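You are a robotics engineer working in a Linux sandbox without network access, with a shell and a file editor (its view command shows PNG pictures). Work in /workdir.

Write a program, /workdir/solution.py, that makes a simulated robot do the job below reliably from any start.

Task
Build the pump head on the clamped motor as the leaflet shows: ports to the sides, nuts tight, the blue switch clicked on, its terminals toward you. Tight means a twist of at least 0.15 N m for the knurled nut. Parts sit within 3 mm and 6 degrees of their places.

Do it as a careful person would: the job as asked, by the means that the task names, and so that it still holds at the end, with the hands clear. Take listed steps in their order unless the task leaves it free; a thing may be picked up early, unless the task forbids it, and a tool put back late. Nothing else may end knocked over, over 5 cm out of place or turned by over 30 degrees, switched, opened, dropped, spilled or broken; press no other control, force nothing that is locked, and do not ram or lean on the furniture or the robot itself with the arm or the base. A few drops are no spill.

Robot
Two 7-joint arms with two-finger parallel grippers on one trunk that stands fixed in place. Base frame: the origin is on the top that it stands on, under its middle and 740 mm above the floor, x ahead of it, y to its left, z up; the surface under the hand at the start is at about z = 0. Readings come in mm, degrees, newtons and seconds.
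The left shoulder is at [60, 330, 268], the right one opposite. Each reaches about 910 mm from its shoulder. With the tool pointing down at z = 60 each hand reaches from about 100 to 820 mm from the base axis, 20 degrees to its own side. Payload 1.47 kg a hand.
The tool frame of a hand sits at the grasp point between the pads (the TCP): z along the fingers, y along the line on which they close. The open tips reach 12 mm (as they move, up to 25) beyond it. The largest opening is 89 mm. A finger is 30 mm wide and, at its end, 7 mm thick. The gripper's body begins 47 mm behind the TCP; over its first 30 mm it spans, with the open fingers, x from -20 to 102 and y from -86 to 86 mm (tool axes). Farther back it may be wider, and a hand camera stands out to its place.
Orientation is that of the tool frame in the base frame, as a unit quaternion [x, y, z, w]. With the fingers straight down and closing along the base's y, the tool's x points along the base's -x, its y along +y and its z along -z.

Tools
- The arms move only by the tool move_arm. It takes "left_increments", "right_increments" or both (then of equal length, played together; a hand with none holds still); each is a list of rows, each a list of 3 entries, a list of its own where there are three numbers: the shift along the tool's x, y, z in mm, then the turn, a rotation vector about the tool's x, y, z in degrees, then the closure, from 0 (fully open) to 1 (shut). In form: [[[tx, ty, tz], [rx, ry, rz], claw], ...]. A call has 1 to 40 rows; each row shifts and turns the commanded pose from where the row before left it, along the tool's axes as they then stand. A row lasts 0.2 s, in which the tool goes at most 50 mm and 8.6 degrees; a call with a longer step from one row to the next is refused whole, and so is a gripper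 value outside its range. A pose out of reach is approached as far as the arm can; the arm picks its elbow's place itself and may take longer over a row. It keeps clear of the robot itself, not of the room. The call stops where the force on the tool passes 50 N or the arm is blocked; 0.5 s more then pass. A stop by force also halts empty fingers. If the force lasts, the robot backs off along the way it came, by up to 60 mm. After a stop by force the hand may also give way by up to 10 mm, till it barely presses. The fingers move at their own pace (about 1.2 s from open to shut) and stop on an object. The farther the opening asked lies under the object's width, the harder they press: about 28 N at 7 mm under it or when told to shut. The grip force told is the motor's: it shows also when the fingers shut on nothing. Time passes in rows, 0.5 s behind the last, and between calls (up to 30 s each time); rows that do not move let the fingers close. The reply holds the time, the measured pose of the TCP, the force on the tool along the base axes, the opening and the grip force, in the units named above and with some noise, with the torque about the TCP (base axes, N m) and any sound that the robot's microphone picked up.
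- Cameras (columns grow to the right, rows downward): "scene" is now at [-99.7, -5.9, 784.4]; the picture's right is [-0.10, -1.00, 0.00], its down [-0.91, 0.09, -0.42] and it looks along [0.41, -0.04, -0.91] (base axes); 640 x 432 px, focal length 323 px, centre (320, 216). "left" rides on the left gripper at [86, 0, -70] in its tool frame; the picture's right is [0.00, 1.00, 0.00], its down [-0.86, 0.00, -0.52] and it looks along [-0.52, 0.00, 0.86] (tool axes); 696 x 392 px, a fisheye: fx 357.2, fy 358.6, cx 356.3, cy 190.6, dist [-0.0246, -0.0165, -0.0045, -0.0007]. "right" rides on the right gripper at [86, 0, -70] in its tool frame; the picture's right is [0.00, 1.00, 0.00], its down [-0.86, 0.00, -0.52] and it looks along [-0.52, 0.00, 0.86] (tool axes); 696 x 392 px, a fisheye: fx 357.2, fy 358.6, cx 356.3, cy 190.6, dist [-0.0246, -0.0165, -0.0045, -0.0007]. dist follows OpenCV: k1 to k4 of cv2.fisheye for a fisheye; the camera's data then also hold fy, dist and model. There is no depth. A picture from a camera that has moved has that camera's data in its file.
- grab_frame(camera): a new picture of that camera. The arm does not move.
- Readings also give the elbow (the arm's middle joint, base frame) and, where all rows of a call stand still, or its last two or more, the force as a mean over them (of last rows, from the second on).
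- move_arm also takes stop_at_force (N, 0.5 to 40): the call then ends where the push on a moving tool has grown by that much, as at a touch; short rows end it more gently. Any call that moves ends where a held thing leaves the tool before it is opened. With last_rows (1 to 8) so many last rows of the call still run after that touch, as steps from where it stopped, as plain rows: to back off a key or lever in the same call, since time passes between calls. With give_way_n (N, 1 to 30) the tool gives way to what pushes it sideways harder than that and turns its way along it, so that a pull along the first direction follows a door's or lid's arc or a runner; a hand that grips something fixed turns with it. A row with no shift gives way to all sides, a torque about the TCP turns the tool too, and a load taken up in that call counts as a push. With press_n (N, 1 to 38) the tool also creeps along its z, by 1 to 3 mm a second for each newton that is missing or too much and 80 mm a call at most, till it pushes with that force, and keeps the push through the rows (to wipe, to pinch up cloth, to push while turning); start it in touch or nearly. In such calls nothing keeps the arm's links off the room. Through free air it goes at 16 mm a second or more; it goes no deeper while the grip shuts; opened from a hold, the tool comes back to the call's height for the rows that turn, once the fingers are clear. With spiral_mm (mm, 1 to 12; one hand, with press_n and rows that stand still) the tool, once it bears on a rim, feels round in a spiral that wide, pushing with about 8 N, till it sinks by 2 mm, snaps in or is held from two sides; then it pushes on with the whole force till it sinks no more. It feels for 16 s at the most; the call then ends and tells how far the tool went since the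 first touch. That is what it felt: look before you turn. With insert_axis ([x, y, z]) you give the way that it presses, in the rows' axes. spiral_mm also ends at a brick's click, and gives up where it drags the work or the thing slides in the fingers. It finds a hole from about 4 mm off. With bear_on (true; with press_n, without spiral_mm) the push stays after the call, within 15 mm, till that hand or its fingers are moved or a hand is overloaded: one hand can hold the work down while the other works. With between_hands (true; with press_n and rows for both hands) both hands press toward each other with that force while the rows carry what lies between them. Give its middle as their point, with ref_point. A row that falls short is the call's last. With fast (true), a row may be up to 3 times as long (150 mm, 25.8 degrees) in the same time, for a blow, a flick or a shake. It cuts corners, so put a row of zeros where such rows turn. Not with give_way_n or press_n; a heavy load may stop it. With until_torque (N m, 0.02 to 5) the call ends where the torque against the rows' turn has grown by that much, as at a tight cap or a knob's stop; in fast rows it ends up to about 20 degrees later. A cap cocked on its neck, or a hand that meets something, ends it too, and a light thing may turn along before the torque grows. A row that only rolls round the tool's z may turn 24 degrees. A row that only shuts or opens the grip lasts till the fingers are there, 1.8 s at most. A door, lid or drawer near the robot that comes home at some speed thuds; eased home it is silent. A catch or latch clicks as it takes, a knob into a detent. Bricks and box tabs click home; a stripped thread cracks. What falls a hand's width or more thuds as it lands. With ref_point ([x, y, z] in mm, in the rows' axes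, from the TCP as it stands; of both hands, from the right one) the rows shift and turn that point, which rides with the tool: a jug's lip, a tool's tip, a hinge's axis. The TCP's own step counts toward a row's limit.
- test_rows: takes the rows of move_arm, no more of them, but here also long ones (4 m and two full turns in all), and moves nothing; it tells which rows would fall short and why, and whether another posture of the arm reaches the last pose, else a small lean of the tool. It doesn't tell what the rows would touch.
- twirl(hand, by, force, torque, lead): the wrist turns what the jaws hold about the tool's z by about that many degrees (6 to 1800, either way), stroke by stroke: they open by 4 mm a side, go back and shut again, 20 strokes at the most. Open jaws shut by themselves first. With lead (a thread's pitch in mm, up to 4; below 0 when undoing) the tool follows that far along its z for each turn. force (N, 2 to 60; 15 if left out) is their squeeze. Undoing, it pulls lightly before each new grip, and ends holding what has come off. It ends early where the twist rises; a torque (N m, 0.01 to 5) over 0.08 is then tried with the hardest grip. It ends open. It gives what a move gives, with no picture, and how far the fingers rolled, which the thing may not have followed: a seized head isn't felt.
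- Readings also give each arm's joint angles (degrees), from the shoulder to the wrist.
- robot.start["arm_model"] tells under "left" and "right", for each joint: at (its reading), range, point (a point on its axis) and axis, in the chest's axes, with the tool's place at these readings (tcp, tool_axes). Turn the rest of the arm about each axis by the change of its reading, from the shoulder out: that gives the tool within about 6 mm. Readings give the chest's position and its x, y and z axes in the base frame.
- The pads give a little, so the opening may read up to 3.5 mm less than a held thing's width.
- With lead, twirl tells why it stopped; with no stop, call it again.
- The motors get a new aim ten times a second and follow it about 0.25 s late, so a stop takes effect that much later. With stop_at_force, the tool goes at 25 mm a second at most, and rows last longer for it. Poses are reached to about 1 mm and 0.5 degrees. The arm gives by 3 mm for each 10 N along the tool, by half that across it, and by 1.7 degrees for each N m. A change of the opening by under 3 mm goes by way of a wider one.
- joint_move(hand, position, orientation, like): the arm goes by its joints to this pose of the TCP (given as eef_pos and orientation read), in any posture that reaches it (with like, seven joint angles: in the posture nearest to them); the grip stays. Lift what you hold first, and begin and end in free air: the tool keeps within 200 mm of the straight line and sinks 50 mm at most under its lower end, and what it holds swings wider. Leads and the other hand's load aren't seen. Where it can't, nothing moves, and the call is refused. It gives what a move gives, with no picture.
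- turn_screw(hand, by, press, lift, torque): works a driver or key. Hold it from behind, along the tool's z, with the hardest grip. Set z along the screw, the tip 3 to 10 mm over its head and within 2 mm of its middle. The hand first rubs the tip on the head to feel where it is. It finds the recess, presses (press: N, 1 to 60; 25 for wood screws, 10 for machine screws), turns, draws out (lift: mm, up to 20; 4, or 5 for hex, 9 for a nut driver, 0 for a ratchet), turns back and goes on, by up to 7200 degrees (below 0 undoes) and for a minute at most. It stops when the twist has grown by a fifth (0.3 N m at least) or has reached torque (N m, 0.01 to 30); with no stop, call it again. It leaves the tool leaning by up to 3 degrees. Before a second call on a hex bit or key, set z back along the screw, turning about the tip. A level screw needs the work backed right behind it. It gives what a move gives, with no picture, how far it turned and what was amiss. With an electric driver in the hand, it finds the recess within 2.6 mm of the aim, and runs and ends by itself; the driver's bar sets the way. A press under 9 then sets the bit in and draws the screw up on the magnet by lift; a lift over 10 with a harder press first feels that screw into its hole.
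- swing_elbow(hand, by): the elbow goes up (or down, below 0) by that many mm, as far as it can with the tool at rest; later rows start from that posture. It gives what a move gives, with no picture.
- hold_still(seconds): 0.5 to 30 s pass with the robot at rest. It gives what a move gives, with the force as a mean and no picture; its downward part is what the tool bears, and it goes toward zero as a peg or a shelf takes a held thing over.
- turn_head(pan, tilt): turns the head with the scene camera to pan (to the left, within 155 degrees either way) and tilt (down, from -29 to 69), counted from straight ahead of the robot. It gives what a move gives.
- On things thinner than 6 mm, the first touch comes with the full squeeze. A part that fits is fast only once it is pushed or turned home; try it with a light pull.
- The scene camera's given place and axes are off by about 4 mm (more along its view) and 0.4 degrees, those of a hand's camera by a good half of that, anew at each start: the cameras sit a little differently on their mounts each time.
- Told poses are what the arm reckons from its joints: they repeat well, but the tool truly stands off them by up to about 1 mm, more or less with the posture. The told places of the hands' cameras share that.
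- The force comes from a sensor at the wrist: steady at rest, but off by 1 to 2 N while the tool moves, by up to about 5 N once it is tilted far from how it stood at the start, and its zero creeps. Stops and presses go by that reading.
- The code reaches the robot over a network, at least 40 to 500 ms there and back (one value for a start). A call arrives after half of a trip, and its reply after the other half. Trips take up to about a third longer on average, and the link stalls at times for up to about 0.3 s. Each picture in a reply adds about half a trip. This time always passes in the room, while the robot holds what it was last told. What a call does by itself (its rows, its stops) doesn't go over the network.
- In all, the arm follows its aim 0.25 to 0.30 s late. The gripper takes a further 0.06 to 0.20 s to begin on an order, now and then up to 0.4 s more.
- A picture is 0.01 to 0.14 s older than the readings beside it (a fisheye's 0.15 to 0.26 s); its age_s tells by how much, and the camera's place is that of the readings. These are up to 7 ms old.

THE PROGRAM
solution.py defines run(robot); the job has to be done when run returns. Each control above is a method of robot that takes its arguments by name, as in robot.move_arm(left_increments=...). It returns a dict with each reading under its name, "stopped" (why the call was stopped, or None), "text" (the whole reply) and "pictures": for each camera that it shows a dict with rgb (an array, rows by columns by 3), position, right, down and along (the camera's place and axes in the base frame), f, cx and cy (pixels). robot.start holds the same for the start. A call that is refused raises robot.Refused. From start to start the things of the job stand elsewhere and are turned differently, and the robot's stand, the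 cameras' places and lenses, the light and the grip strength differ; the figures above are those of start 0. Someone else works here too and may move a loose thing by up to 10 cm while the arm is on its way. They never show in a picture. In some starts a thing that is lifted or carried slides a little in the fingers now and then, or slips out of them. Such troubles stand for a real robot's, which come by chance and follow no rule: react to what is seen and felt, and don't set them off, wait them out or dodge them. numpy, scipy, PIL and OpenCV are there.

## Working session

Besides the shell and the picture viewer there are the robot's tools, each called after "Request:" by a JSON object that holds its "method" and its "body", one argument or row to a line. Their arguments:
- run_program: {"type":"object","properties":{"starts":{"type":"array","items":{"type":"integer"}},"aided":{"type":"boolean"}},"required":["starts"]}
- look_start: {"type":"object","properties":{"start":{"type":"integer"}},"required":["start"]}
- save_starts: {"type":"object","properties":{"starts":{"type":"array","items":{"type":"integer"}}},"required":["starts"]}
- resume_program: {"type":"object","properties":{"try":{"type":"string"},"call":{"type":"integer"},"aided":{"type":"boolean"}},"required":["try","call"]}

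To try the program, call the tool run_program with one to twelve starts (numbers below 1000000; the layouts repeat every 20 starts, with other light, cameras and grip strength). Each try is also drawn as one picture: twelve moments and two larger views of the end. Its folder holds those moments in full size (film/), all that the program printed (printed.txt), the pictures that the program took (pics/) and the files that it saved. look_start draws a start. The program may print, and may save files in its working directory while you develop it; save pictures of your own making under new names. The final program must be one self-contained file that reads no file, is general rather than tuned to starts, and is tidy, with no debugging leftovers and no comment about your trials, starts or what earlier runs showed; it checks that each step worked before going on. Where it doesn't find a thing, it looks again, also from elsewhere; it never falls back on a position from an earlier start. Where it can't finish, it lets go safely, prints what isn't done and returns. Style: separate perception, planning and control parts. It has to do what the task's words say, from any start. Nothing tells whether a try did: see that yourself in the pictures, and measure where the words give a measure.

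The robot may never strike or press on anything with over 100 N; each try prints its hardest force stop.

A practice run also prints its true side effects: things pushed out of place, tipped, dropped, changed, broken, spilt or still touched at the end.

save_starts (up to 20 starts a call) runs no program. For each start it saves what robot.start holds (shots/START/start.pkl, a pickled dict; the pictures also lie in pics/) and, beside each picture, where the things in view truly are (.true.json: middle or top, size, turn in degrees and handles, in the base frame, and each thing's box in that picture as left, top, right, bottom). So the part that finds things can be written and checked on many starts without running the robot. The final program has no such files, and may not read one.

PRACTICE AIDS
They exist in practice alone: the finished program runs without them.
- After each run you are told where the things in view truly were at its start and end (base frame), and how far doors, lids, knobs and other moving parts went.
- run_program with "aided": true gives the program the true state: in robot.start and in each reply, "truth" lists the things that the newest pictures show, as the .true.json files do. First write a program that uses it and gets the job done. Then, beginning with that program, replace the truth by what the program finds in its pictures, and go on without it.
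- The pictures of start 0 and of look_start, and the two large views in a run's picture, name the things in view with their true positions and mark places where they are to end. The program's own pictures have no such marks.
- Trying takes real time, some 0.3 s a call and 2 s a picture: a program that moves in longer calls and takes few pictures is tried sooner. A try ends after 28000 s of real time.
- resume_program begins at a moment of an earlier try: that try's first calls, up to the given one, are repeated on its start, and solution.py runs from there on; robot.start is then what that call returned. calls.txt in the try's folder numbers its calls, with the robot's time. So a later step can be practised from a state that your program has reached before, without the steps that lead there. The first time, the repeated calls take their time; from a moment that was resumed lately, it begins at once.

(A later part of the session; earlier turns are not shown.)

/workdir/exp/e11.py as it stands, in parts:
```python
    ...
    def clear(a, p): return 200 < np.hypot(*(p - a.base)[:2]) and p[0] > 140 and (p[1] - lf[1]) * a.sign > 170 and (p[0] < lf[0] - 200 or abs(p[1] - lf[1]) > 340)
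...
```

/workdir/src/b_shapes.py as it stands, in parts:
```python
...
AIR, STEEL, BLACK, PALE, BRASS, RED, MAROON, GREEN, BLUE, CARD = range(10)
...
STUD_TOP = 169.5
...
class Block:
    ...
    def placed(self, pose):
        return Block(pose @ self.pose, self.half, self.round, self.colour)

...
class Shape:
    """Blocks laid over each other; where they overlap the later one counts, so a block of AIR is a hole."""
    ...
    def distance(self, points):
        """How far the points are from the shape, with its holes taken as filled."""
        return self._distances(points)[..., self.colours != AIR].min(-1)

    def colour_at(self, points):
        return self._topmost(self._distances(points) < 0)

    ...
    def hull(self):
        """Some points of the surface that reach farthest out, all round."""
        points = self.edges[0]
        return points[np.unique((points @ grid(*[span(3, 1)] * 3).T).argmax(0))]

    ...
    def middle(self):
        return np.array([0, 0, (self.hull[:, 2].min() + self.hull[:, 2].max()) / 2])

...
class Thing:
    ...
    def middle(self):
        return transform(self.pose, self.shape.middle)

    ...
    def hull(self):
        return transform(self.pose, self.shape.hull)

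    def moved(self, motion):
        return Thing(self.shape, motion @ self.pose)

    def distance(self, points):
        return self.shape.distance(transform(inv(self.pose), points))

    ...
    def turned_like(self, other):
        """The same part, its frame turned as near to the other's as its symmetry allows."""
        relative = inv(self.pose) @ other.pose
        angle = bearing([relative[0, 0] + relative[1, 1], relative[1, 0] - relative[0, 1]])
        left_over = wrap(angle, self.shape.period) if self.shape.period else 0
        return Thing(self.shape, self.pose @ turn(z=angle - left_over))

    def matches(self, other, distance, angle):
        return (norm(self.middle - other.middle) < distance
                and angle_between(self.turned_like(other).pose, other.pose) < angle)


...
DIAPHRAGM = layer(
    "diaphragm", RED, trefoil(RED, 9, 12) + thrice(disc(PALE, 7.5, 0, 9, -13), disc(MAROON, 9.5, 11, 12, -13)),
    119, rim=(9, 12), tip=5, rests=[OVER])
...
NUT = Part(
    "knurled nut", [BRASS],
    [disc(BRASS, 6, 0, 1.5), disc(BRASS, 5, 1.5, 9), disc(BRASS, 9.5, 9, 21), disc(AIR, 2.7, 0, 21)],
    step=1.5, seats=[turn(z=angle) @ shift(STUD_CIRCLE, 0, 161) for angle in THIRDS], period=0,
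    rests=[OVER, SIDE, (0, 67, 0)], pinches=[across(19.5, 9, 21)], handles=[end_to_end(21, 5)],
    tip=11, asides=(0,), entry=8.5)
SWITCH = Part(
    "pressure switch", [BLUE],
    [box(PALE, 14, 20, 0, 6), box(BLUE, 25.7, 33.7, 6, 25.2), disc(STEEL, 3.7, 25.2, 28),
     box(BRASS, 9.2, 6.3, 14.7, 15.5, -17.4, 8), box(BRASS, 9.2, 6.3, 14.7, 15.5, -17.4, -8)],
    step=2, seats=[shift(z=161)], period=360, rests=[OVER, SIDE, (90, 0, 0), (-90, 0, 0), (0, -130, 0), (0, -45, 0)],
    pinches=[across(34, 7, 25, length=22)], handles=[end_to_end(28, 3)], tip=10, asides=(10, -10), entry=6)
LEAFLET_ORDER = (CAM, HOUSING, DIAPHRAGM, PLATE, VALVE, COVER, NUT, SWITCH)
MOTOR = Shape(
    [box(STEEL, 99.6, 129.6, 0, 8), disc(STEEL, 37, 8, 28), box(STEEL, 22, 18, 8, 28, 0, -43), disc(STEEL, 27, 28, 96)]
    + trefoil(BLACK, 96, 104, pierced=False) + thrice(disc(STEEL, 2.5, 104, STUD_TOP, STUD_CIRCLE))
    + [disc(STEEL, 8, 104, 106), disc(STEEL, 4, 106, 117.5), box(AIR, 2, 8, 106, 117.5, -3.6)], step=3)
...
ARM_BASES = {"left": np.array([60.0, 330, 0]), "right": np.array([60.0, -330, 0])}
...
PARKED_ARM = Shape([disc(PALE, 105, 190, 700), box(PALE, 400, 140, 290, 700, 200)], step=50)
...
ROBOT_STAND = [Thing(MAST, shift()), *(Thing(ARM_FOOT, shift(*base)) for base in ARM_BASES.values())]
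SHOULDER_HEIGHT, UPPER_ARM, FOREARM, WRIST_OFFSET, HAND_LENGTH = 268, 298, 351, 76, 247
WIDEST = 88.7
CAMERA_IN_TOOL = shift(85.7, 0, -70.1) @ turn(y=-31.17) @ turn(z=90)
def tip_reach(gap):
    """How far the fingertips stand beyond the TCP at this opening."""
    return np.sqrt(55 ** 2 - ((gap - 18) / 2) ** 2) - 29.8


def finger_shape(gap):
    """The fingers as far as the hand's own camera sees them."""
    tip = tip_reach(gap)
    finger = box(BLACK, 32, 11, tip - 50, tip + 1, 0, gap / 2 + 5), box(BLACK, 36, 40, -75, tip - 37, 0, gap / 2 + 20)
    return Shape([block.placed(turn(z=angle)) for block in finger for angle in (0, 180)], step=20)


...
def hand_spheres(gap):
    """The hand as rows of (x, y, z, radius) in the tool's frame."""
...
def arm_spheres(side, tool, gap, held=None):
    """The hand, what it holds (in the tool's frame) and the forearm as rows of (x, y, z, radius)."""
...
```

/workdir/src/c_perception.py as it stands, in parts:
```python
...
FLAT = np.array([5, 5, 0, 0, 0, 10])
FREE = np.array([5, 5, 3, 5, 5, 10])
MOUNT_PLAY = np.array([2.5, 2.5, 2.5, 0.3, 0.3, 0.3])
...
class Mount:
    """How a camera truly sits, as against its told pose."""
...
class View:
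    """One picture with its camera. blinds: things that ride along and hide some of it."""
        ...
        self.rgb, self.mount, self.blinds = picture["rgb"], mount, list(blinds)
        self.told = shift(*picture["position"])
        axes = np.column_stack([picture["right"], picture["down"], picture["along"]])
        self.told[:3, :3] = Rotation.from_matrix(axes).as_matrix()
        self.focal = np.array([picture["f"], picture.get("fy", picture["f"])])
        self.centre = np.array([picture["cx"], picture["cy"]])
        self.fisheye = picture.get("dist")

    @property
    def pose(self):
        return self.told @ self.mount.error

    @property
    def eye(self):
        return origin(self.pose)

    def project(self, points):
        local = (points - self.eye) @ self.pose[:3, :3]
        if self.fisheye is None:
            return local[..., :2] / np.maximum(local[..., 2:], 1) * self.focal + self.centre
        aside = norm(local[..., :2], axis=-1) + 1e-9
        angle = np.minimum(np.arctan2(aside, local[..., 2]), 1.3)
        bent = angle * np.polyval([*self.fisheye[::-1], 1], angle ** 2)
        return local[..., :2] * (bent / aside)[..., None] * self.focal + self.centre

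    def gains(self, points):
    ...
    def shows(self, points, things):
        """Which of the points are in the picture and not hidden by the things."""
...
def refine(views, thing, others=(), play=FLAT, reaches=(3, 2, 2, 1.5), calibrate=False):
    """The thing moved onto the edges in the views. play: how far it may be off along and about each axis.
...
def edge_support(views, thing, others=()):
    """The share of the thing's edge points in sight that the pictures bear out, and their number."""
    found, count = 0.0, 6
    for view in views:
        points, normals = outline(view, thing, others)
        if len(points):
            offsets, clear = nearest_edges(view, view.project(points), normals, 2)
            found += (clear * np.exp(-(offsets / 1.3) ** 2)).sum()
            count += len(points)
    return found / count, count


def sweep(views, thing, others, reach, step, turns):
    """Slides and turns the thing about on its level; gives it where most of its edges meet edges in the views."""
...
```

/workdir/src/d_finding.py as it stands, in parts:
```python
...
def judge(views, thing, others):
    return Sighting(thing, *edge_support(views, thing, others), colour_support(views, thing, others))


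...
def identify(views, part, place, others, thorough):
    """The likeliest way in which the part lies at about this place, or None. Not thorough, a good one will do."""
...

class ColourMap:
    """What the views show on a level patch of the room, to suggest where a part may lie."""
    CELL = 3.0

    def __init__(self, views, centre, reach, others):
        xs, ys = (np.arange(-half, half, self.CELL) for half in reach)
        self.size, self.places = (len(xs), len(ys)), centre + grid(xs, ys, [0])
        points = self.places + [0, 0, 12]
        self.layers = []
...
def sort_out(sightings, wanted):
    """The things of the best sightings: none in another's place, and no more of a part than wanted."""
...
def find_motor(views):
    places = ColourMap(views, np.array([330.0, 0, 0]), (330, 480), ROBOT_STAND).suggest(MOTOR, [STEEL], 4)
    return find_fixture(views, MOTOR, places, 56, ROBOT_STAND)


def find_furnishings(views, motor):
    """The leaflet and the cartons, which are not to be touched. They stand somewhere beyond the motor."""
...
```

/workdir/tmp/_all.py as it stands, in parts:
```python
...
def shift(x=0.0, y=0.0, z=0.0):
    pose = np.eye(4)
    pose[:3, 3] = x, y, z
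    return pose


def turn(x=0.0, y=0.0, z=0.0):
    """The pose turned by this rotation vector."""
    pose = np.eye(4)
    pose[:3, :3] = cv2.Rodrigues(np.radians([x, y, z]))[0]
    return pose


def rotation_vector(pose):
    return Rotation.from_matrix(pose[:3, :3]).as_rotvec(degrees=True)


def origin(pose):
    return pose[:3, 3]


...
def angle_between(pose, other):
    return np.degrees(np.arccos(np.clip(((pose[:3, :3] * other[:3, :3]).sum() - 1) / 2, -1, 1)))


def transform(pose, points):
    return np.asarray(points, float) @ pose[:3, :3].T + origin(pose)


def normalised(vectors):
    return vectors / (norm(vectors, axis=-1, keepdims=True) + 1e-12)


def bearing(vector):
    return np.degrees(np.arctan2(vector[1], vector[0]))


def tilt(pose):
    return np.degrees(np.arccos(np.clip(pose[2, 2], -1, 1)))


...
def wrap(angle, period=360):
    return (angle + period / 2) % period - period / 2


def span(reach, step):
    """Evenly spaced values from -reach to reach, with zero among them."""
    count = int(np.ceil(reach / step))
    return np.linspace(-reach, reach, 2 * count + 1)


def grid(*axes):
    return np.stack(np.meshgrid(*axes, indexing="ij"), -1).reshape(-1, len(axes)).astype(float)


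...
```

```bash
cd /workdir && python3 - <<'E'
s=open('src/b_shapes.py').read()
s=s.replace('''    def moved(self, motion):''','''    @property
    def foot(self):
        """The point under the middle, on the level on which it lies."""
        return np.array([*self.middle[:2], self.hull[:, 2].min()])

    @property
    def upright(self):
        return tilt(self.pose) < 10

    def moved(self, motion):''')
open('src/b_shapes.py','w').write(s)
E
cat > src/e_bench.py <<'E'


class Bench:
    """What is known of the table: the motor with what is built on it, the furnishings and the loose parts."""
    TABLE_MIDDLE, TABLE_REACH = np.array([70.0, 0, 0]), (405, 640)

    def __init__(self, motor, furnishings):
        self.stack, self.furnishings = motor, [*furnishings, *ROBOT_STAND]
        self.built, self.loose = [], []

    def things(self, but=None):
        return [thing for thing in (self.stack, *self.furnishings, *self.loose) if thing is not but]

    def lying_about(self, part):
        return [thing for thing in self.loose if thing.shape is part]

    def build_in(self, part, seat):
        self.built.append(Thing(part, seat))
        large_first = sorted(self.built, key=lambda thing: -thing.shape.radius)
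        blocks = [block.placed(thing.pose) for thing in large_first for block in thing.shape.blocks]
        self.stack = Thing(Shape(blocks + MOTOR.blocks, MOTOR.step), self.stack.pose)

    def levels(self):
        """The middle and reach of each level on which a part can lie: the table, the motor's foot and its top."""
        column = grid([23], [0], np.arange(0.5, STUD_TOP))
        deck = column[self.stack.shape.colour_at(column) != AIR][-1, 2] + 0.5
        middles = transform(self.stack.pose, [self.TABLE_MIDDLE, (0, 0, 8), (0, 0, deck)])
        return zip(middles, (self.TABLE_REACH, (50, 65), (36, 36)))

    def search(self, views):
        """Looks in the views for the parts whose place isn't known."""
        wanted = {part: len(part.seats) - sum(thing.shape is part for thing in self.built + self.loose)
                  for part in LEAFLET_ORDER}
        if any(wanted.values()):
            sightings = [s for level in self.levels() for s in spot(views, wanted, *level, self.things())]
            self.loose += sort_out(sightings, wanted)

    def check(self, views, thing, thorough):
        """Looks whether a loose part is still there; gives it as it lies now, or forgets it and gives None."""
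        self.loose.remove(thing)
        sighting = identify(views, thing.shape, thing.foot, self.things(), thorough)
        if sighting:
            self.loose.append(sighting.thing)
        return sighting and sighting.thing

    def check_around(self, views, thing):
        """Checks a part, and its neighbours too. Gives the part as it lies now, or None."""
        for other in list(self.loose):
            close = other is not thing and norm(other.middle - thing.middle) < other.shape.radius + thing.shape.radius + 40
            if close and views[-1].shows(other.hull, self.things(but=other)).mean() > 0.9:
                self.check(views[-1:], other, thorough=False)
        thing = self.check(views, thing, thorough=True)
        self.search(views[-1:])
        return thing

    def seat_in_view(self, view, seat, others):
        """Where a seat is as this view has it, so that the view's own errors cancel."""
        return refine([view], self.stack, others, STACK_PLAY, reaches=(4, 3, 2, 1.5)).pose @ seat

    def is_seated(self, view, part, seat):
        expected = Thing(part, self.seat_in_view(view, seat, [Thing(part, self.stack.pose @ seat)]))
        sighting = follow(view, expected, [self.stack])
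        return sighting.likely and sighting.thing.matches(expected, 2.5, 5)
E
python3 - <<'E'
s=open('/workdir/src/d_finding.py').read()
s=s.replace('''class ColourMap:''','''def follow(view, thing, others):
    """A sighting of a part that is close before the camera, and within some millimetres of where it is thought."""
    turns = span(12, 100 / thing.shape.radius) if thing.shape.period else [0]
    starts = thing, sweep([view], thing, others, 8, 0.7, turns)
    sightings = [judge([view], refine([view], start, others, FREE, reaches=(4, 3, 2, 2, 1.5)), others) for start in starts]
    return max(sightings, key=lambda sighting: sighting.score)


class ColourMap:''')
open('/workdir/src/d_finding.py','w').write(s)
s=open('/workdir/src/c_perception.py').read()
s=s.replace("FREE = np.array([5, 5, 3, 5, 5, 10])","FREE = np.array([5, 5, 1, 2, 2, 10])\nSTACK_PLAY = np.array([2, 2, 1, 0, 0, 1])")
s=s.replace('''    @property
    def eye(self):''','''    @property
    def tool(self):
        """The pose of the hand that bears the camera."""
        return self.told @ inv(CAMERA_IN_TOOL)

    @property
    def eye(self):''')
open('/workdir/src/c_perception.py','w').write(s)
E
cat > src/f_planning.py <<'E'


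# ======================================================================================================
# Planning
# ======================================================================================================

DOWN = turn(x=180)
OUTWARD = {"left": 1, "right": -1}
PARK_BEARING = 20
TWIST_LIMIT = 158
TWIRL_TWIST = 100
STAND_OFF = 65
ROUTE_MARGIN = 20


def hand_pose(point, heading, lean=0.0):
    """A tool pose. heading: the way that its camera side faces; lean: how far the fingers point up toward that side."""
    return shift(*point) @ turn(z=heading) @ turn(y=-lean) @ DOWN


def to_polar(side, tool):
    """A tool pose as its arm takes it: radius, bearing, height, twist of the wrist and the two angles of its lean."""
    offset, upward = origin(tool) - ARM_BASES[side], tool @ DOWN
    swing = normalised(np.array([upward[2, 1], -upward[2, 0]])) * tilt(upward)
    heading = bearing((upward @ turn(*-swing))[:, 0])
    return np.array([norm(offset[:2]), bearing(offset), offset[2], wrap(heading - bearing(offset)), *swing])


def from_polar(side, radius, direction, height, twist=0.0, *swing):
    return shift(*ARM_BASES[side]) @ turn(z=direction) @ shift(radius, 0, height) @ turn(z=twist) @ turn(*swing) @ DOWN


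def park_pose(side):
    return from_polar(side, 290, PARK_BEARING * OUTWARD[side], 320)


def obstacles(bench, side, but=None):
    parked = [Thing(PARKED_ARM, shift(*base) @ turn(z=PARK_BEARING * OUTWARD[other]))
              for other, base in ARM_BASES.items() if other != side]
    return bench.things(but) + parked


def clearance(spheres, things, enough):
    """The least distance between the spheres and the things, told only up to what is enough."""
    for thing in things:
        near = spheres[norm(spheres[:, :3] - thing.middle, axis=1) - spheres[:, 3] < thing.shape.radius + enough]
        enough = (thing.distance(near[:, :3]) - near[:, 3]).min(initial=enough) if len(near) else enough
    return enough


def lowest(spheres):
    return (spheres[:, 2] - spheres[:, 3]).min()


def reach_cost(side, tool):
    """How awkward a pose is for the arm; infinite where it can't take it."""
    _, direction, _, twist, *_ = to_polar(side, tool)
    radius = norm((transform(tool, [0, 0, -HAND_LENGTH]) - ARM_BASES[side])[:2])
    if abs(twist) > TWIST_LIMIT or abs(direction) > 150 or not 183 < radius < 700:
        return np.inf
    return (max(0, abs(twist) - 110) + max(0, 260 - radius) + max(0, radius - 520) / 2) / 10


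def stance_cost(side, tool, gaps, things):
    """How awkward it is to come to this pose along the fingers and to move them between the two gaps there."""
    cost, room = reach_cost(side, tool), 12
    for gap, back in ((max(gaps), 0), (min(gaps), 0), (max(gaps), STAND_OFF / 2), (max(gaps), STAND_OFF)):
        if cost < np.inf and room > 1:
            room = clearance(arm_spheres(side, tool @ shift(z=-back), gap), things, room)
    return cost + 40 / room if room > 1 else np.inf


def route(side, start, goal, gap, things, held=None):
    """Tool poses that lead up, in an arc round the arm's base over all things, and down; None without room."""
    def straightened(polar):
        return np.array([np.clip(polar[0], 220, 600), *polar[1:4], 0, 0])

    def lack(polar):
        spheres = arm_spheres(side, from_polar(side, *polar), gap, held)
        return ROUTE_MARGIN - clearance(spheres, things, min(ROUTE_MARGIN, lowest(spheres) - 25))

    first, last = to_polar(side, start), to_polar(side, goal)
    swings_round = abs(first - last)[[1, 3]].max() > 55
    corners = [first, straightened(first), straightened(last), last] if swings_round else [first, last]
    polars, lengths = [first.copy()], [0.0]
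    for here, there in zip(corners, corners[1:]):
        radial, round_, _, twist, *swing = there - here
        length = np.hypot(radial, np.radians(round_) * max(here[0], there[0]))
        angle = abs(round_ + twist) + norm(swing)
        count = int(max(length / 20, angle / 4.1)) + 1
        polars += list(np.linspace(here, there, count + 1)[1:])
        lengths += [max(length, angle) / count] * count
    polars, travelled = np.array(polars), np.cumsum(lengths)
    polars[1:-1, 2] = min(first[2], last[2])
    for polar in polars:
        while (missing := lack(polar)) > 0:
            polar[2] += max(missing, 8)
            if polar[2] > 400:
                return None
    polars[:, 2] = (polars[:, 2] - 1.5 * abs(travelled - travelled[:, None])).max(1)
    arc = [from_polar(side, *polar) for polar in (*polars[:-1:2], polars[-1])]
    if any(clearance(arm_spheres(side, shift(z=up) @ goal, gap), things, 1) < 0
           for up in np.arange(0, polars[-1, 2] - last[2], 15)):
        return None
    return [arc[0], *arc, arc[-1], goal]


def overview(side, direction, radius, lean):
    """The tool pose that has the camera high over the table, at this bearing (outward) and radius from the arm's base."""
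    return from_polar(side, radius, direction * OUTWARD[side], 380, 0, 0, -lean) @ shift(*-origin(CAMERA_IN_TOOL))


def close_up(side, point, twist, lean, distance):
    """The tool pose that has the camera look straight at the point from this distance."""
    target = transform(CAMERA_IN_TOOL, [0, 0, distance])
    return hand_pose(point, bearing(point - ARM_BASES[side]) + twist, lean) @ shift(*-target)


def survey_poses(side):
    near, far = (310, -3), (400, 25)
    return [overview(side, *station)
            for station in ((35, *near), (-15, *near), (-65, *near), (-55, *far), (-10, *far), (35, *far))]


def motor_poses(side, bench):
    top = transform(bench.stack.pose, [0, 0, 104])
    return [close_up(side, top, twist, lean, 215)
            for twist, lean in ((-140, 0), (-100, 25), (-50, 0), (0, 25), (50, 0), (100, 25), (140, 0))]


def search_poses(bench, place):
    """Pairs of side and tool pose from which the whole table is seen, those that look nearest to the place first."""
    def miss(station):
        camera = station[1] @ CAMERA_IN_TOOL
        return norm(origin(camera) - camera[:3, 2] * camera[2, 3] / camera[2, 2] - place)

    stations = []
    for side in ARM_BASES:
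        farther = [overview(side, *station) for station in (
            (85, 310, -3), (80, 400, 25), (-75, 290, 20), (40, 540, 40), (5, 560, 40), (-25, 560, 40))]
        round_motor = [close_up(side, origin(bench.stack.pose) + [0, 0, 40], twist, -5, 300) for twist in (-120, 0, 120)]
        stations += [(side, pose) for pose in survey_poses(side) + farther + round_motor]
    return sorted(stations, key=miss)


@dataclass
class Plan:
    """How a part is taken and where it is let go, as tool poses. It is built in, or only set down another way."""
    side: str
    thing: Thing
    width: float
    pick: np.ndarray
    put: np.ndarray
    builds_in: bool

    @property
    def held(self):
        """The part in the tool's frame."""
        return self.thing.moved(inv(self.pick))

    def following(self, thing):
        """The same plan for the part as it now lies."""
        return replace(self, thing=thing, pick=thing.turned_like(self.thing).pose @ inv(self.held.pose))

    def resembles(self, other):
        return self.side == other.side and all(
            norm(origin(one) - origin(two)) < 30 and angle_between(one, two) < 25
            for one, two in ((self.pick, other.pick), (self.put, other.put)))


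def pick_gaps(width):
    return width, min(width + 14, WIDEST)


def put_gaps(width):
    return width, width + 6


def mountings(bench, thing, seat, but):
    """The plans that take an upright part straight to its seat, the best first."""
    part, plans = thing.shape, []
    for side, pinch, aside, flip in product(ARM_BASES, part.pinches, part.asides, (0, 180) if part.period else (0,)):
        things = obstacles(bench, side, but)
        height = part.tip + tip_reach(pinch.width) - pinch.pose[2, 3]
        grips = [symmetry @ pinch.pose @ shift(aside, 0, height) @ turn(z=flip) @ DOWN for symmetry in part.symmetries]
        picks, puts = ([(cost, to_polar(side, pose @ grip)[3], pose @ grip) for grip in grips
                        if (cost := stance_cost(side, pose @ grip, gaps(pinch.width), things)) < np.inf]
                       for pose, gaps in ((thing.pose, pick_gaps), (bench.stack.pose @ seat, put_gaps)))
        if picks and not fits_between_fingers(side, picks[0][2], pinch.width, thing):
            continue
        for (pick_cost, pick_twist, pick), (put_cost, put_twist, put) in product(picks, puts):
            cost = pick_cost + put_cost + abs(aside) / 2 + abs(pick_twist - put_twist) / 60
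            cost += abs(put_twist - TWIRL_TWIST) / 5 if part is NUT else 0
            plans.append((cost, Plan(side, thing, pinch.width, pick, put, builds_in=True)))
    return [plan for _, plan in sorted(plans, key=lambda pair: pair[0])]


def fits_between_fingers(side, tool, width, thing):
    return clearance(arm_spheres(side, tool, width + 3), [thing], 1) > 0


def steps_from_upright(thing):
    """How much turning a part still needs, in degrees; more where it can't be taken by a pinch that would right it."""
    level = any(abs((thing.pose @ symmetry @ pinch.pose)[2, 1]) < 0.6
                for symmetry, pinch in product(thing.shape.symmetries, thing.shape.pinches))
    return tilt(thing.pose) + (0 if level else 60)


def leaning_grips(thing):
    """Rows of (cost, width, pick pose, change of lean) by which a part can be taken and tipped, the best first."""
    part, rows = thing.shape, []
    places = grid(span(16, 4), np.arange(-4, 17, 1))
    for pinch, symmetry, flip in product(part.pinches + part.handles, part.symmetries if part.period else [shift()], (90, -90)):
        frame = thing.pose @ symmetry @ pinch.pose
        if abs(frame[2, 1]) > 0.2:
            continue
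        heading = bearing(frame[:, 1]) + flip
        top = (turn(z=-heading) @ thing.pose)[:3, 2]
        patch = transform(frame, grid(span(pinch.patch[0], 2), [0], span(pinch.patch[1], 1)))
        righting = round(bearing(top[[2, 0]])) if abs(top[1]) < 0.3 else 0
        for change, lean in product({righting, 0, 90, -90, 110, -110}, range(-35, 66, 5)):
            if not -50 <= lean + change <= 65:
                continue
            pick, put = (hand_pose(origin(frame), heading, angle) for angle in (lean, lean + change))
            tipped = thing.moved(put @ inv(pick))
            if change and steps_from_upright(tipped) > steps_from_upright(thing) - 10:
                continue
            offsets = np.column_stack([places[:, 0], 0 * places[:, 0], places[:, 1] - tip_reach(pinch.width)])
            on_pad = transform(inv(pick), patch) - offsets[:, None]
            cover = ((abs(on_pad[..., 0]) < 14) & (on_pad[..., 2] < tip_reach(pinch.width) - 1)).mean(1)
            hand = hand_spheres(pinch.width)
            pick_room, put_room = ((transform(pose, hand[:, :3])[:, 2] - hand[:, 3]).min() + offsets @ pose[2, :3] - lying.foot[2]
                                   for pose, lying in ((pick, thing), (put, tipped)))
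            fall = np.maximum(0, 2 - put_room)
            costs = (steps_from_upright(tipped) + 40 * (1 - cover) + 3 * fall + abs(places[:, 0]) / 4 - np.minimum(pick_room, 4)
                     + (abs(lean) + abs(lean + change)) / 10 + 10 * any(pinch is handle for handle in part.handles))
            costs[(pick_room < 1.5) | (cover < 0.3) | (fall > 9)] = np.inf
            for aside in np.unique(places[:, 0]):
                best = np.where(places[:, 0] == aside, costs, np.inf)
                if best.min() < np.inf:
                    rows.append((best.min(), pinch.width, pick @ shift(*offsets[best.argmin()]), change))
    return sorted(rows, key=lambda row: row[0])


def free_spots(bench, side, thing):
    """Places on the table that are easy to reach and have room round them, the best first."""
    spots = np.array([origin(from_polar(side, radius, direction * OUTWARD[side], 0))
                      for radius, direction in product(range(280, 481, 50), range(-50, 51, 10))])
    to_edge = (bench.TABLE_REACH - abs(transform(inv(bench.stack.pose), spots) - bench.TABLE_MIDDLE)[:, :2]).min(1)
    low, high = (np.min([other.distance(spots + [0, 0, height]) for other in bench.things(but=thing)], axis=0)
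                 for height in (10, 150))
    worth = 3 * np.minimum(low, 110) + 2 * np.minimum(high, 160) + np.minimum(to_edge, 200) - norm(spots - thing.foot, axis=1) / 2
    return [spots[i] for i in np.argsort(-worth) if low[i] > thing.shape.radius + 25 and to_edge[i] > 90]


def setting_down(side, held, width, spot, twist, lean):
    """The tool pose that has the held part over the spot, as low as the part and the fingers allow."""
    tool = hand_pose(spot, bearing(spot - ARM_BASES[side]) + twist, lean)
    tool = shift(*(spot - held.moved(tool).foot)) @ tool
    return shift(z=max(0, 2 - lowest(arm_spheres(side, tool, width)))) @ tool


def regrasps(bench, thing, seat):
    """The plans that set a part down on the table, nearer to upright or where it is easier to take; the best first."""
    spots = {side: free_spots(bench, side, thing)[:12] for side in ARM_BASES}
    sides = sorted(ARM_BASES, key=lambda side: norm(thing.middle - ARM_BASES[side]))
    for (_, width, pick, change), side in product(leaning_grips(thing), sides):
        things, held = obstacles(bench, side, thing), thing.moved(inv(pick))
        if stance_cost(side, pick, pick_gaps(width), things) > 30 or not fits_between_fingers(side, pick, width, thing):
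            continue
        *_, pick_twist, _, swing = to_polar(side, pick)
        for spot, twist in product(spots[side], sorted((-80, 80), key=lambda twist: abs(twist - pick_twist))):
            put = setting_down(side, held, width, spot, twist, change - swing)
            result = held.moved(put)
            if stance_cost(side, put, pick_gaps(width), things) < 12 and (
                    not result.upright or mountings(bench, result, seat, but=thing)):
                yield Plan(side, thing, width, pick, put, builds_in=False)
                break


def plans_for(bench, things, seat):
    """All plans that bring one of these like parts on toward the seat, the best first."""
    for thing in things:
        if thing.upright:
            yield from mountings(bench, thing, seat, but=thing)
    for thing in things:
        yield from regrasps(bench, thing, seat)
E
cat > src/g_control.py <<'E'


# ======================================================================================================
# Control
# ======================================================================================================

class Mishap(Exception):
    """A step has gone wrong and may be tried again."""


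def increments(start, path, closure, stride, sweep_angle):
    """The rows that lead from the start through the poses, none longer than the stride and the angle."""
    rows = []
    for here, there in zip([start, *path], path):
        step = inv(here) @ there
        way, angles = origin(step), rotation_vector(step)
        count = int(max(norm(way) / stride, norm(angles) / sweep_angle)) + 1
        rows += [[transform(turn(*-angles * k / count), way / count).tolist(), (angles / count).tolist(), closure]
                 for k in range(count)]
    return rows


class Arm:
    """One arm with its hand and camera. aim: the pose last commanded."""

    def __init__(self, robot, side):
        self.robot, self.side, self.mount = robot, side, Mount()
        self.reading, self.parked = robot.start, False
        self.aim, self.closure = self.pose, 0.0

    @property
    def pose(self):
        angles = Rotation.from_quat(self.reading[f"{self.side}_orientation"]).as_rotvec(degrees=True)
        return shift(*self.reading[f"{self.side}_eef_pos"]) @ turn(*angles)

    @property
    def gap(self):
        return round(self.reading[f"{self.side}_finger_gap"])

    @property
    def holds(self):
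        return self.closure == 1 and self.gap > 4

    def _play(self, path, stride=45, **options):
        """Moves through the poses; gives why the arm stopped early, if it did."""
        rows = increments(self.aim, path, self.closure, stride, 8.4)
        self.parked = False
        for first in range(0, len(rows), 40):
            self.reading = self.robot.move_arm(**{f"{self.side}_increments": rows[first:first + 40]}, **options)
            if self.reading["stopped"] or "out of reach" in self.reading["text"]:
                self.aim = self.pose
                return self.reading["stopped"] or "a pose was out of reach"
        self.aim = path[-1]
        return None

    def move(self, *path, stride=45):
        if stop := self._play(path, stride):
            raise Mishap(stop)

    def can_follow(self, path):
        marks = [*path[:-1:len(path) // 24 + 1], path[-1]]
        rows = increments(self.aim, marks, self.closure, 1000, 180)
        try:
            return "every row is in reach" in self.robot.test_rows(**{f"{self.side}_increments": rows})["text"]
        except self.robot.Refused:
            return False

    def settle(self, pose):
        """Moves to a pose close by, and makes up for what the joints leave over."""
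        self.move(pose, pose, stride=15)
        if norm(origin(self.pose) - origin(pose)) > 0.5 or angle_between(self.pose, pose) > 0.4:
            self.move(*[pose @ inv(self.pose) @ self.aim] * 2)

    def feel(self, way, force=5):
        """Goes slowly by this vector, or till the push has grown by the force. Gives how far it fell short."""
        start, direction, before = self.aim, normalised(np.array(way, float)), self.pose
        stop = self._play([shift(*way) @ start], stride=max(3, norm(way) / 39), stop_at_force=force)
        if not stop:
            return 0.0
        if "as much as was asked" not in stop:
            raise Mishap(stop)
        gone = (origin(self.pose) - origin(before)) @ direction
        self.aim = shift(*gone * direction) @ start
        return max(norm(way) - gone, 0.01)

    def feel_round(self, force, width):
        """Presses what is held on a rim and circles till it sinks in."""
        self._play([self.aim] * 10, press_n=force, spiral_mm=width)
        self.aim = self.pose
        if not self.holds:
            raise Mishap("the part left the fingers")

    def open(self, gap):
        self.closure = float(np.clip(1 - gap / WIDEST, 0, 1))
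        self.move(self.aim)

    def shut(self):
        self.open(0)

    def twirl(self, torque, lead):
        """Screws what is between the fingers on for a while. Gives whether the torque was reached."""
        self.reading = self.robot.twirl(hand=self.side, by=1800, force=15, torque=torque, lead=lead)
        self.aim, self.closure = self.pose, 1 - self.gap / WIDEST
        return "torque asked for" in (self.reading["stopped"] or "")

    def look(self):
        self.move(self.aim)
        view = View(self.robot.grab_frame(camera=self.side)["pictures"][self.side], self.mount)
        view.blinds.append(Thing(finger_shape(self.gap), view.tool))
        return view

    def park(self):
        """Goes by the joints to the resting pose, which also sets the elbow and the wrist straight."""
        pose = park_pose(self.side)
        self.reading = self.robot.joint_move(
            hand=self.side, position=origin(pose).tolist(), like=[-PARK_BEARING, -30, 0, 125, 0, 85, 0],
            orientation=Rotation.from_matrix(pose[:3, :3]).as_quat().tolist())
        self.aim, self.parked = self.pose, True
E
cat > src/h_job.py <<'E'


# ======================================================================================================
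# The job
# ======================================================================================================

ATTEMPTS = 14
NUT_TORQUE, THREAD_PITCH = 0.25, 0.8


class Unfinished(Exception):
    """The job can't go on."""


class Job:
    def __init__(self, robot):
        self.robot = robot
        self.arms = {side: Arm(robot, side) for side in ARM_BASES}
        self.to_do = [(part, seat) for part in LEAFLET_ORDER for seat in part.seats]
        self.bench, self.last_place, self.stations, self.ruled_out = None, np.zeros(3), [], []

    def carry_out(self):
        self.survey()
        while self.to_do:
            self.install(*self.to_do[0])
            self.bench.build_in(*self.to_do.pop(0))

    # Getting about

    def arm(self, side):
        """The arm of this side, once the other one is out of its way."""
        for arm in self.arms.values():
            if arm.side != side:
                self.park(arm)
        return self.arms[side]

    def park(self, arm):
        if not arm.parked:
            self.travel(arm, park_pose(arm.side))
            arm.park()

    def travel(self, arm, goal, held=None):
        path = route(arm.side, arm.aim, goal, arm.gap, obstacles(self.bench, arm.side), held)
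        if path is None:
            raise Mishap("there is no free way for the hand")
        arm.move(*path)

    def look_from(self, side, pose):
        """A list of the view from this pose; an empty one if the hand can't get there."""
        things = obstacles(self.bench, side)
        if reach_cost(side, pose) == np.inf or clearance(arm_spheres(side, pose, WIDEST), things, 15) < 15:
            return []
        arm = self.arm(side)
        path = route(side, arm.aim, pose, WIDEST, things)
        if path is None or not arm.can_follow(path):
            return []
        arm.move(*path)
        arm.open(WIDEST)
        return [arm.look()]

    # Finding things

    def survey(self):
        views = []
        for arm in self.arms.values():
            arm.park()
        for arm in self.arms.values():
            for pose in survey_poses(arm.side):
                arm.move(*route(arm.side, arm.aim, pose, WIDEST, []))
                views.append(arm.look())
            arm.park()
        views.append(View(self.robot.grab_frame(camera="scene")["pictures"]["scene"], Mount()))
        motor = find_motor(views)
        if motor is None:
            raise Unfinished("the motor can't be found")
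        self.bench = Bench(motor, filter(None, find_furnishings(views, motor)))
        for side in self.arms:
            close_views = [view for pose in motor_poses(side, self.bench) for view in self.look_from(side, pose)]
            self.bench.stack = refine(close_views, self.bench.stack, reaches=(10, 8, 6, 4, 3, 2, 2, 1.5), calibrate=True)
        self.bench.search(views[:-1])
        self.last_place = origin(motor.pose)

    def find(self, part):
        """The loose parts of this kind, the nearest first. If none is known, looks from one station after another."""
        while not self.bench.lying_about(part):
            if not self.stations:
                self.stations = search_poses(self.bench, self.last_place)
            self.bench.search(self.look_from(*self.stations.pop(0)))
            if not self.stations:
                raise Mishap(f"the {part.name} can't be found")
        return sorted(self.bench.lying_about(part), key=lambda thing: norm(thing.middle - self.last_place))

    def choose(self, plans):
        """The first plan for which there is a free way that the arm can follow."""
        for plan in plans:
            if not any(plan.resembles(other) for other in self.ruled_out):
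                arm, things = self.arm(plan.side), obstacles(self.bench, plan.side, plan.thing)
                ready = plan.pick @ shift(z=-STAND_OFF)
                fetch = route(arm.side, arm.aim, ready, arm.gap, things)
                bring = route(arm.side, plan.pick, shift(z=STAND_OFF) @ plan.put, plan.width, things, plan.held)
                if fetch and bring and arm.can_follow([*fetch, plan.pick]) and arm.can_follow([*fetch, *bring, plan.put]):
                    return plan
                self.ruled_out.append(plan)
        return None

    def approach(self, part, seat):
        """Brings a hand before such a part, and gives a plan that agrees with what its camera sees from there."""
        for _ in range(8):
            things = self.find(part)
            plan = self.choose(plans_for(self.bench, things, seat))
            if plan is None:
                self.bench.loose.remove(things[0])
                self.ruled_out.clear()
                raise Mishap(f"the {part.name} can't be reached")
            arm, gaps = self.arm(plan.side), pick_gaps(plan.width)
            self.travel(arm, plan.pick @ shift(z=-STAND_OFF))
            arm.open(max(gaps))
            self.last_place = plan.thing.foot
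            seen = self.bench.check_around([arm.look()], plan.thing)
            if seen and seen.matches(plan.thing, 7, 10):
                plan = plan.following(seen)
                if stance_cost(arm.side, plan.pick, gaps, obstacles(self.bench, arm.side, seen)) < np.inf:
                    return plan
        raise Mishap(f"the {part.name} can't be made out")

    # Handling parts

    def install(self, part, seat):
        self.ruled_out.clear()
        for _ in range(ATTEMPTS):
            try:
                plan = self.approach(part, seat)
                self.handle(self.arms[plan.side], plan, seat)
                if plan.builds_in and self.confirm(self.arms[plan.side], part, seat):
                    return
                reason = "it doesn't sit in its place"
            except (Mishap, self.robot.Refused) as mishap:
                reason = str(mishap)
                self.robot.hold_still(seconds=3)
        raise Unfinished(f"the {part.name} failed: {reason}")

    def handle(self, arm, plan, seat):
        """Takes the part and lets it go as planned. If that fails while it is held, it is put back."""
        try:
            held = self.take(arm, plan)
            if plan.builds_in:
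                self.insert(arm, plan, held, seat)
            else:
                self.set_down(arm, plan.put, held)
        except (Mishap, self.robot.Refused):
            if arm.holds:
                self.ruled_out.append(plan)
                self.set_down(arm, plan.pick, plan.held)
            raise

    def take(self, arm, plan):
        """Grips the part; gives it in the tool's frame."""
        arm.settle(plan.pick @ shift(z=-35))
        short = arm.feel(35 * plan.pick[:3, 2], force=6)
        if short:
            arm.move(shift(z=1.5) @ arm.aim)
        if short < 3:
            arm.shut()
            view = arm.look()
            sighting = follow(view, plan.thing, self.bench.things(but=plan.thing))
            if abs(arm.gap - plan.width) < 4 and (sighting.likely or not plan.builds_in):
                self.bench.loose.remove(plan.thing)
                self.stations.clear()
                return sighting.thing.moved(inv(view.tool)) if plan.builds_in else plan.held
        self.ruled_out.append(plan)
        self.let_go(arm, max(pick_gaps(plan.width)))
        raise Mishap("the fingers missed it")

    def let_go(self, arm, gap):
        arm.open(gap)
        arm.move(arm.aim @ shift(z=-STAND_OFF), stride=15)

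    def set_down(self, arm, tool, held):
        self.travel(arm, shift(z=30) @ tool, held)
        arm.feel([0, 0, -31])
        self.last_place = held.moved(arm.pose).foot
        self.let_go(arm, max(pick_gaps(arm.gap)))
        self.bench.search([arm.look()])

    def insert(self, arm, plan, held, seat):
        part = held.shape
        self.travel(arm, shift(z=STUD_TOP + 20 - seat[2, 3]) @ plan.put, held)
        if arm.feel([0, 0, seat[2, 3] + part.entry + 5 - STUD_TOP - 20]):
            arm.move(shift(z=6) @ arm.aim)
        for _ in range(3):
            view = arm.look()
            sighting = follow(view, held.moved(view.tool), [self.bench.stack])
            if not sighting.likely:
                raise Mishap("it has slid in the fingers")
            held = sighting.thing.moved(inv(view.tool))
            goal = Thing(part, self.bench.seat_in_view(view, seat, [sighting.thing])).turned_like(sighting.thing)
            put = goal.pose @ inv(held.pose)
            if clearance(arm_spheres(arm.side, put, plan.width), [self.bench.stack], 1) < -1.5:
                raise Mishap("it has slid in the fingers")
            arm.settle(shift(z=part.entry + 4) @ put)
            if self.lower(arm, part, put[2, 3]):
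                if part is NUT:
                    self.tighten(arm)
                return self.let_go(arm, max(arm.gap, *put_gaps(plan.width)))
            arm.move(shift(z=put[2, 3] + part.entry + 5 - arm.aim[2, 3]) @ arm.aim, stride=5)
        raise Mishap("it doesn't go in")

    def lower(self, arm, part, height):
        """Lowers the held part till the tool is at this height, feeling for the hole on the way. Gives if it got there."""
        def left():
            return arm.pose[2, 3] - height

        slack = {NUT: part.entry - 1, DIAPHRAGM: 7}.get(part, 2.5)
        arm.feel([0, 0, -left() - 3])
        if left() > slack or part is NUT:
            arm.feel_round(*((8, 2) if part is NUT else (12, 3)))
            if left() > 1 and part is not NUT:
                arm.feel([0, 0, -left() - 3])
        if left() < slack and part is SWITCH:
            arm.feel([0, 0, -10], force=15)
            fast = arm.feel([0, 0, 4], force=3)
            arm.feel([0, 0, -10], force=10)
            return bool(fast)
        return left() < slack

    def tighten(self, arm):
        start = arm.aim
        for _ in range(5):
            if arm.twirl(NUT_TORQUE, THREAD_PITCH):
                return
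            here, there = to_polar(arm.side, arm.aim), to_polar(arm.side, start)
            there[2] = here[2]
            arm.move(*(from_polar(arm.side, *polar) for polar in np.linspace(here, there, 4)[1:]))
        raise Mishap("it doesn't get tight")

    def confirm(self, arm, part, seat):
        """Whether the part is seen in its seat, from where the hand is or else from other sides."""
        if self.bench.is_seated(arm.look(), part, seat):
            return True
        self.last_place = origin(self.bench.stack.pose @ seat)
        return any(self.bench.is_seated(view, part, seat) for twist in (-120, 0, 120)
                   for view in self.look_from(arm.side, close_up(arm.side, self.last_place, twist, 0, 210)))

    def stand_clear(self):
        for arm in self.arms.values():
            if arm.holds:
                arm.feel([0, 0, -arm.aim[2, 3]])
                self.let_go(arm, arm.gap + 8)
            self.park(arm)


def run(robot):
    job = Job(robot)
    try:
        job.carry_out()
        print("The pump head is built.")
    except (Unfinished, Mishap, robot.Refused) as reason:
        print(f"Stopped, as {reason}. Not fitted: {', '.join(part.name for part, _ in job.to_do)}.")
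    try:
        job.stand_clear()
    except (Mishap, robot.Refused) as reason:
        print(f"A hand couldn't be parked: {reason}.")
E
cat tmp/fix.txt tmp/spot.txt
```

```text
100 [197.09  -0.56   0.  ] yaw 0.1 tilt 0.0 0.46 | [415.72  15.59   0.  ] yaw -8.2 tilt 0.0 0.58 [] [array([585., 476.,   0.]), array([ 605., -499.,    0.])] 4 1
101 [302.07 152.06   0.  ] yaw -0.0 tilt 0.0 0.49 | [491.71 148.1    0.  ] yaw -1.7 tilt 0.0 0.63 [([583.0, 147.0], -2.0)] [array([688., 632.,   0.]), array([ 708., -356.,    0.])] 2 0
102 [301.6  151.22   0.  ] yaw -0.1 tilt 0.0 0.44 | [504.3  141.16   0.  ] yaw -14.4 tilt 0.0 0.78 [] [array([684., 629.,   0.]), array([ 699., -345.,    0.])] 3 0
103 [300.43 -49.41   0.  ] yaw 0.0 tilt 0.0 0.41 | [500.61  51.53   0.  ] yaw 2.8 tilt 0.0 0.81 [] [array([686., 434.,   0.]), array([ 698., -539.,    0.])] 3 0
104 [248.63 151.08   0.  ] yaw -0.0 tilt 0.0 0.47 | [468.71 152.11   0.  ] yaw 5.7 tilt 0.0 0.79 [([563.0, 161.0], 6.0)] [array([637., 626.,   0.]), array([ 657., -349.,    0.])] 3 0
105 [299.44 -45.72   0.  ] yaw -0.2 tilt 0.0 0.35 | [533.15 -97.45   0.  ] yaw -4.7 tilt 0.0 0.76 [] [array([699., 431.,   0.]), array([ 700., -552.,    0.])] 2 1
106 [300.23  48.23   0.  ] yaw 0.2 tilt 0.0 0.38 | [502.1  137.63   0.  ] yaw -2.6 tilt 0.0 0.67 [] [array([694., 538.,   0.]), array([ 711., -451.,    0.])] 3 1
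108 [249.91 154.24   0.  ] yaw -0.2 tilt 0.0 0.41 | [463.29 214.19   0.  ] yaw 2.2 tilt 0.0 0.78 [([561.0, 217.0], 1.0)] [array([657., 684.,   0.]), array([ 646., -348.,    0.])] 3 1
109 [301.43 -51.47   0.  ] yaw 0.1 tilt 0.0 0.48 | [520.05  24.83   0.  ] yaw 1.2 tilt 0.0 0.69 [] [array([695., 432.,   0.]), array([ 702., -557.,    0.])] 3 1
117 [300.04   3.12   0.  ] yaw 0.4 tilt 0.0 0.31 | [526.72  -4.3    0.  ] yaw -0.2 tilt 0.0 0.78 [] [array([698., 480.,   0.]), array([ 713., -504.,    0.])] 3 1
118 [302.57  51.83   0.  ] yaw -0.1 tilt 0.0 0.48 | [510.35  70.7    0.  ] yaw -8.4 tilt 0.0 0.7 [] [array([682., 526.,   0.]), array([ 693., -454.,    0.])] 3 1
119 [299.31  98.77   0.  ] yaw -0.0 tilt 0.0 0.38 | [516.6   94.71   0.  ] yaw 7.8 tilt 0.0 0.8 [] [array([703., 591.,   0.]), array([ 708., -393.,    0.])] 3 1
123 [303.71 -47.5    0.  ] yaw 0.3 tilt 0.0 0.34 | [502.39  48.5    0.  ] yaw 2.8 tilt 0.0 0.78 [] [array([694., 434.,   0.]), array([ 699., -549.,    0.])] 3 1
125 [299.72 -46.27   0.  ] yaw 0.0 tilt 0.0 0.45 | [529.69 -91.49   0.  ] yaw -3.8 tilt 0.0 0.79 [] [array([689., 436.,   0.]), array([ 703., -544.,    0.])] 2 1
multiprocessing.pool.RemoteTraceback: 
"""
Traceback (most recent call last):
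  File "/workdir/tools/t_spot.py", line 18, in one
    t0=time.time(); W={p:len(p.seats) for p in LEAFLET_ORDER}; S=spot(V,W,transform(M.pose,[70,0,0]),(405,640),others); K=sort_out(S,W); S=[s for s in S if s.thing in K]; out=f'{f[14:17]} {tag} {time.time()-t0:.0f}s'; st=[]; ims=[]
                                                                 ~~~~^^^^^^^^^^^^^^^^^^^^^^^^^^^^^^^^^^^^^^^^^^^^^^^^^
  File "/workdir/tmp/_all.py", line 763, in spot
    sightings += filter(None, [identify(views, part, place, others, thorough=False)])
                               ~~~~~~~~^^^^^^^^^^^^^^^^^^^^^^^^^^^^^^^^^^^^^^^^^^^^
  File "/workdir/tmp/_all.py", line 717, in identify
    return likeliest(sightings)
  File "/workdir/tmp/_all.py", line 699, in likeliest
    return max(sightings, default=None,
  File "/workdir/tmp/_all.py", line 700, in <lambda>
    key=lambda s: (s.edges - 0.25) * s.edge_count / most + 0.4 * s.colours + 0.03 * s.thing.upright)
                                                                                    ^^^^^^^^^^^^^^^
AttributeError: 'Thing' object has no attribute 'upright'
"""

The above exception was the direct cause of the following exception:

Traceback (most recent call last):
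  File "/workdir/tools/t_spot.py", line 31, in <module>
    for out,st,ims in Pool(2).imap(one,[(f,t) for f in res for t in sys.argv[1:]]):
                      ~~~~~~~~~~~~^^^^^^^^^^^^^^^^^^^^^^^^^^^^^^^^^^^^^^^^^^^^^^^^
AttributeError: 'Thing' object has no attribute 'upright'
```

```bash
cd /workdir && ls runs/016_start118 runs/016_start118/pics | head -30; cat runs/016_start118/pics/001*.json | head -50; head -5 runs/016_start118/calls.txt; df -h . | tail -1; du -sh runs; export OMP_NUM_THREADS=1; (python3 tools/t_spot.py survey > tmp/spot.txt 2>&1) > /dev/null 2>&1 &
```

```text
runs/016_start118:
calls.txt
closeups.pkl
film
film.png
log.txt
pics
printed.txt
solution.py

runs/016_start118/pics:
000_left.json
000_left.png
000_right.json
000_right.png
000_scene.json
000_scene.png
004_scene.json
004_scene.png
015_right.json
015_right.png
018_right.json
018_right.png
038_left.json
038_left.png
041_left.json
041_left.png
061_right.json
061_right.png
064_right.json
1 3.8 s joint_move
2 7.6 s joint_move
3 7.9 s grab_frame
4 11.1 s move_arm
5 13.7 s move_arm
/dev/vda        252G  2.1G   80G   3% /
633M	runscat: 'runs/016_start118/pics/001*.json': No such file or directory
```

```bash
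cd /workdir; cat runs/016_start118/pics/015_right.json | tr -d ' \n'; echo; sed -n 13,19p runs/016_start118/calls.txt; cat tmp/spot.txt; ls src; pgrep -fa t_spot
```

```text
{"position":[259.3,-186.5,393.9],"right":[0.94,-0.3414,-0.0013],"down":[-0.0702,-0.1894,-0.9794],"along":[0.3341,0.9206,-0.202],"f":357.2,"cx":356.3,"cy":190.6,"fy":358.6,"dist":[-0.0246,-0.0165,-0.0045,-0.0007],"model":"fisheye","age_s":0.228}
13 31.7 s move_arm
14 32.0 s grab_frame
15 36.1 s joint_move
16 39.0 s move_arm
17 41.6 s move_arm
18 43.0 s move_arm
19 45.1 s move_arm
100 survey 6s
101 survey 4s
102 survey 3s
103 survey 3s
   OFF cam bearing [185.0, 308.0, 6.0] tilt 0/0 e 3.3 dy 39 0.60 0.39
104 survey 3s
105 survey 8s
106 survey 3s
108 survey 3s
109 survey 3s
117 survey 5s
118 survey 3s
   OFF pressure switch [269.0, -213.0, 13.0] tilt 0/0 e 2.0 dy 179 0.54 0.68
119 survey 4s
   OFF cam bearing [187.0, 128.0, 6.0] tilt 0/0 e 0.3 dy -35 0.63 0.47
   OFF check valve [365.0, -310.0, 9.0] tilt 0/0 e 3.3 dy 0 0.62 0.67
123 survey 3s
125 survey 3s
cam bearing [0.51 0.56 0.61] [0.4  0.45 0.51] [0.68 0.76 0.84]
drive housing [0.62 0.68 0.71] [0.58 0.68 0.73] [0.9  0.96 0.99]
diaphragm [0.49 0.65 0.72] [0.93 0.96 0.97] [0.86 1.03 1.11]
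valve plate [0.6  0.64 0.68] [0.74 0.79 0.82] [0.91 0.95 1.  ]
check valve [0.35 0.53 0.64] [0.58 0.74 0.8 ] [0.6  0.84 0.95]
head cover [0.36 0.44 0.5 ] [0.84 0.89 0.9 ] [0.73 0.8  0.85]
knurled nut [0.43 0.57 0.62] [0.58 0.82 0.86] [0.78 0.87 0.95]
pressure switch [0.43 0.5  0.57] [0.65 0.68 0.73] [0.72 0.77 0.86]
a_geometry.py
b_shapes.py
c_perception.py
d_finding.py
e_bench.py
f_planning.py
g_control.py
h_job.py
```

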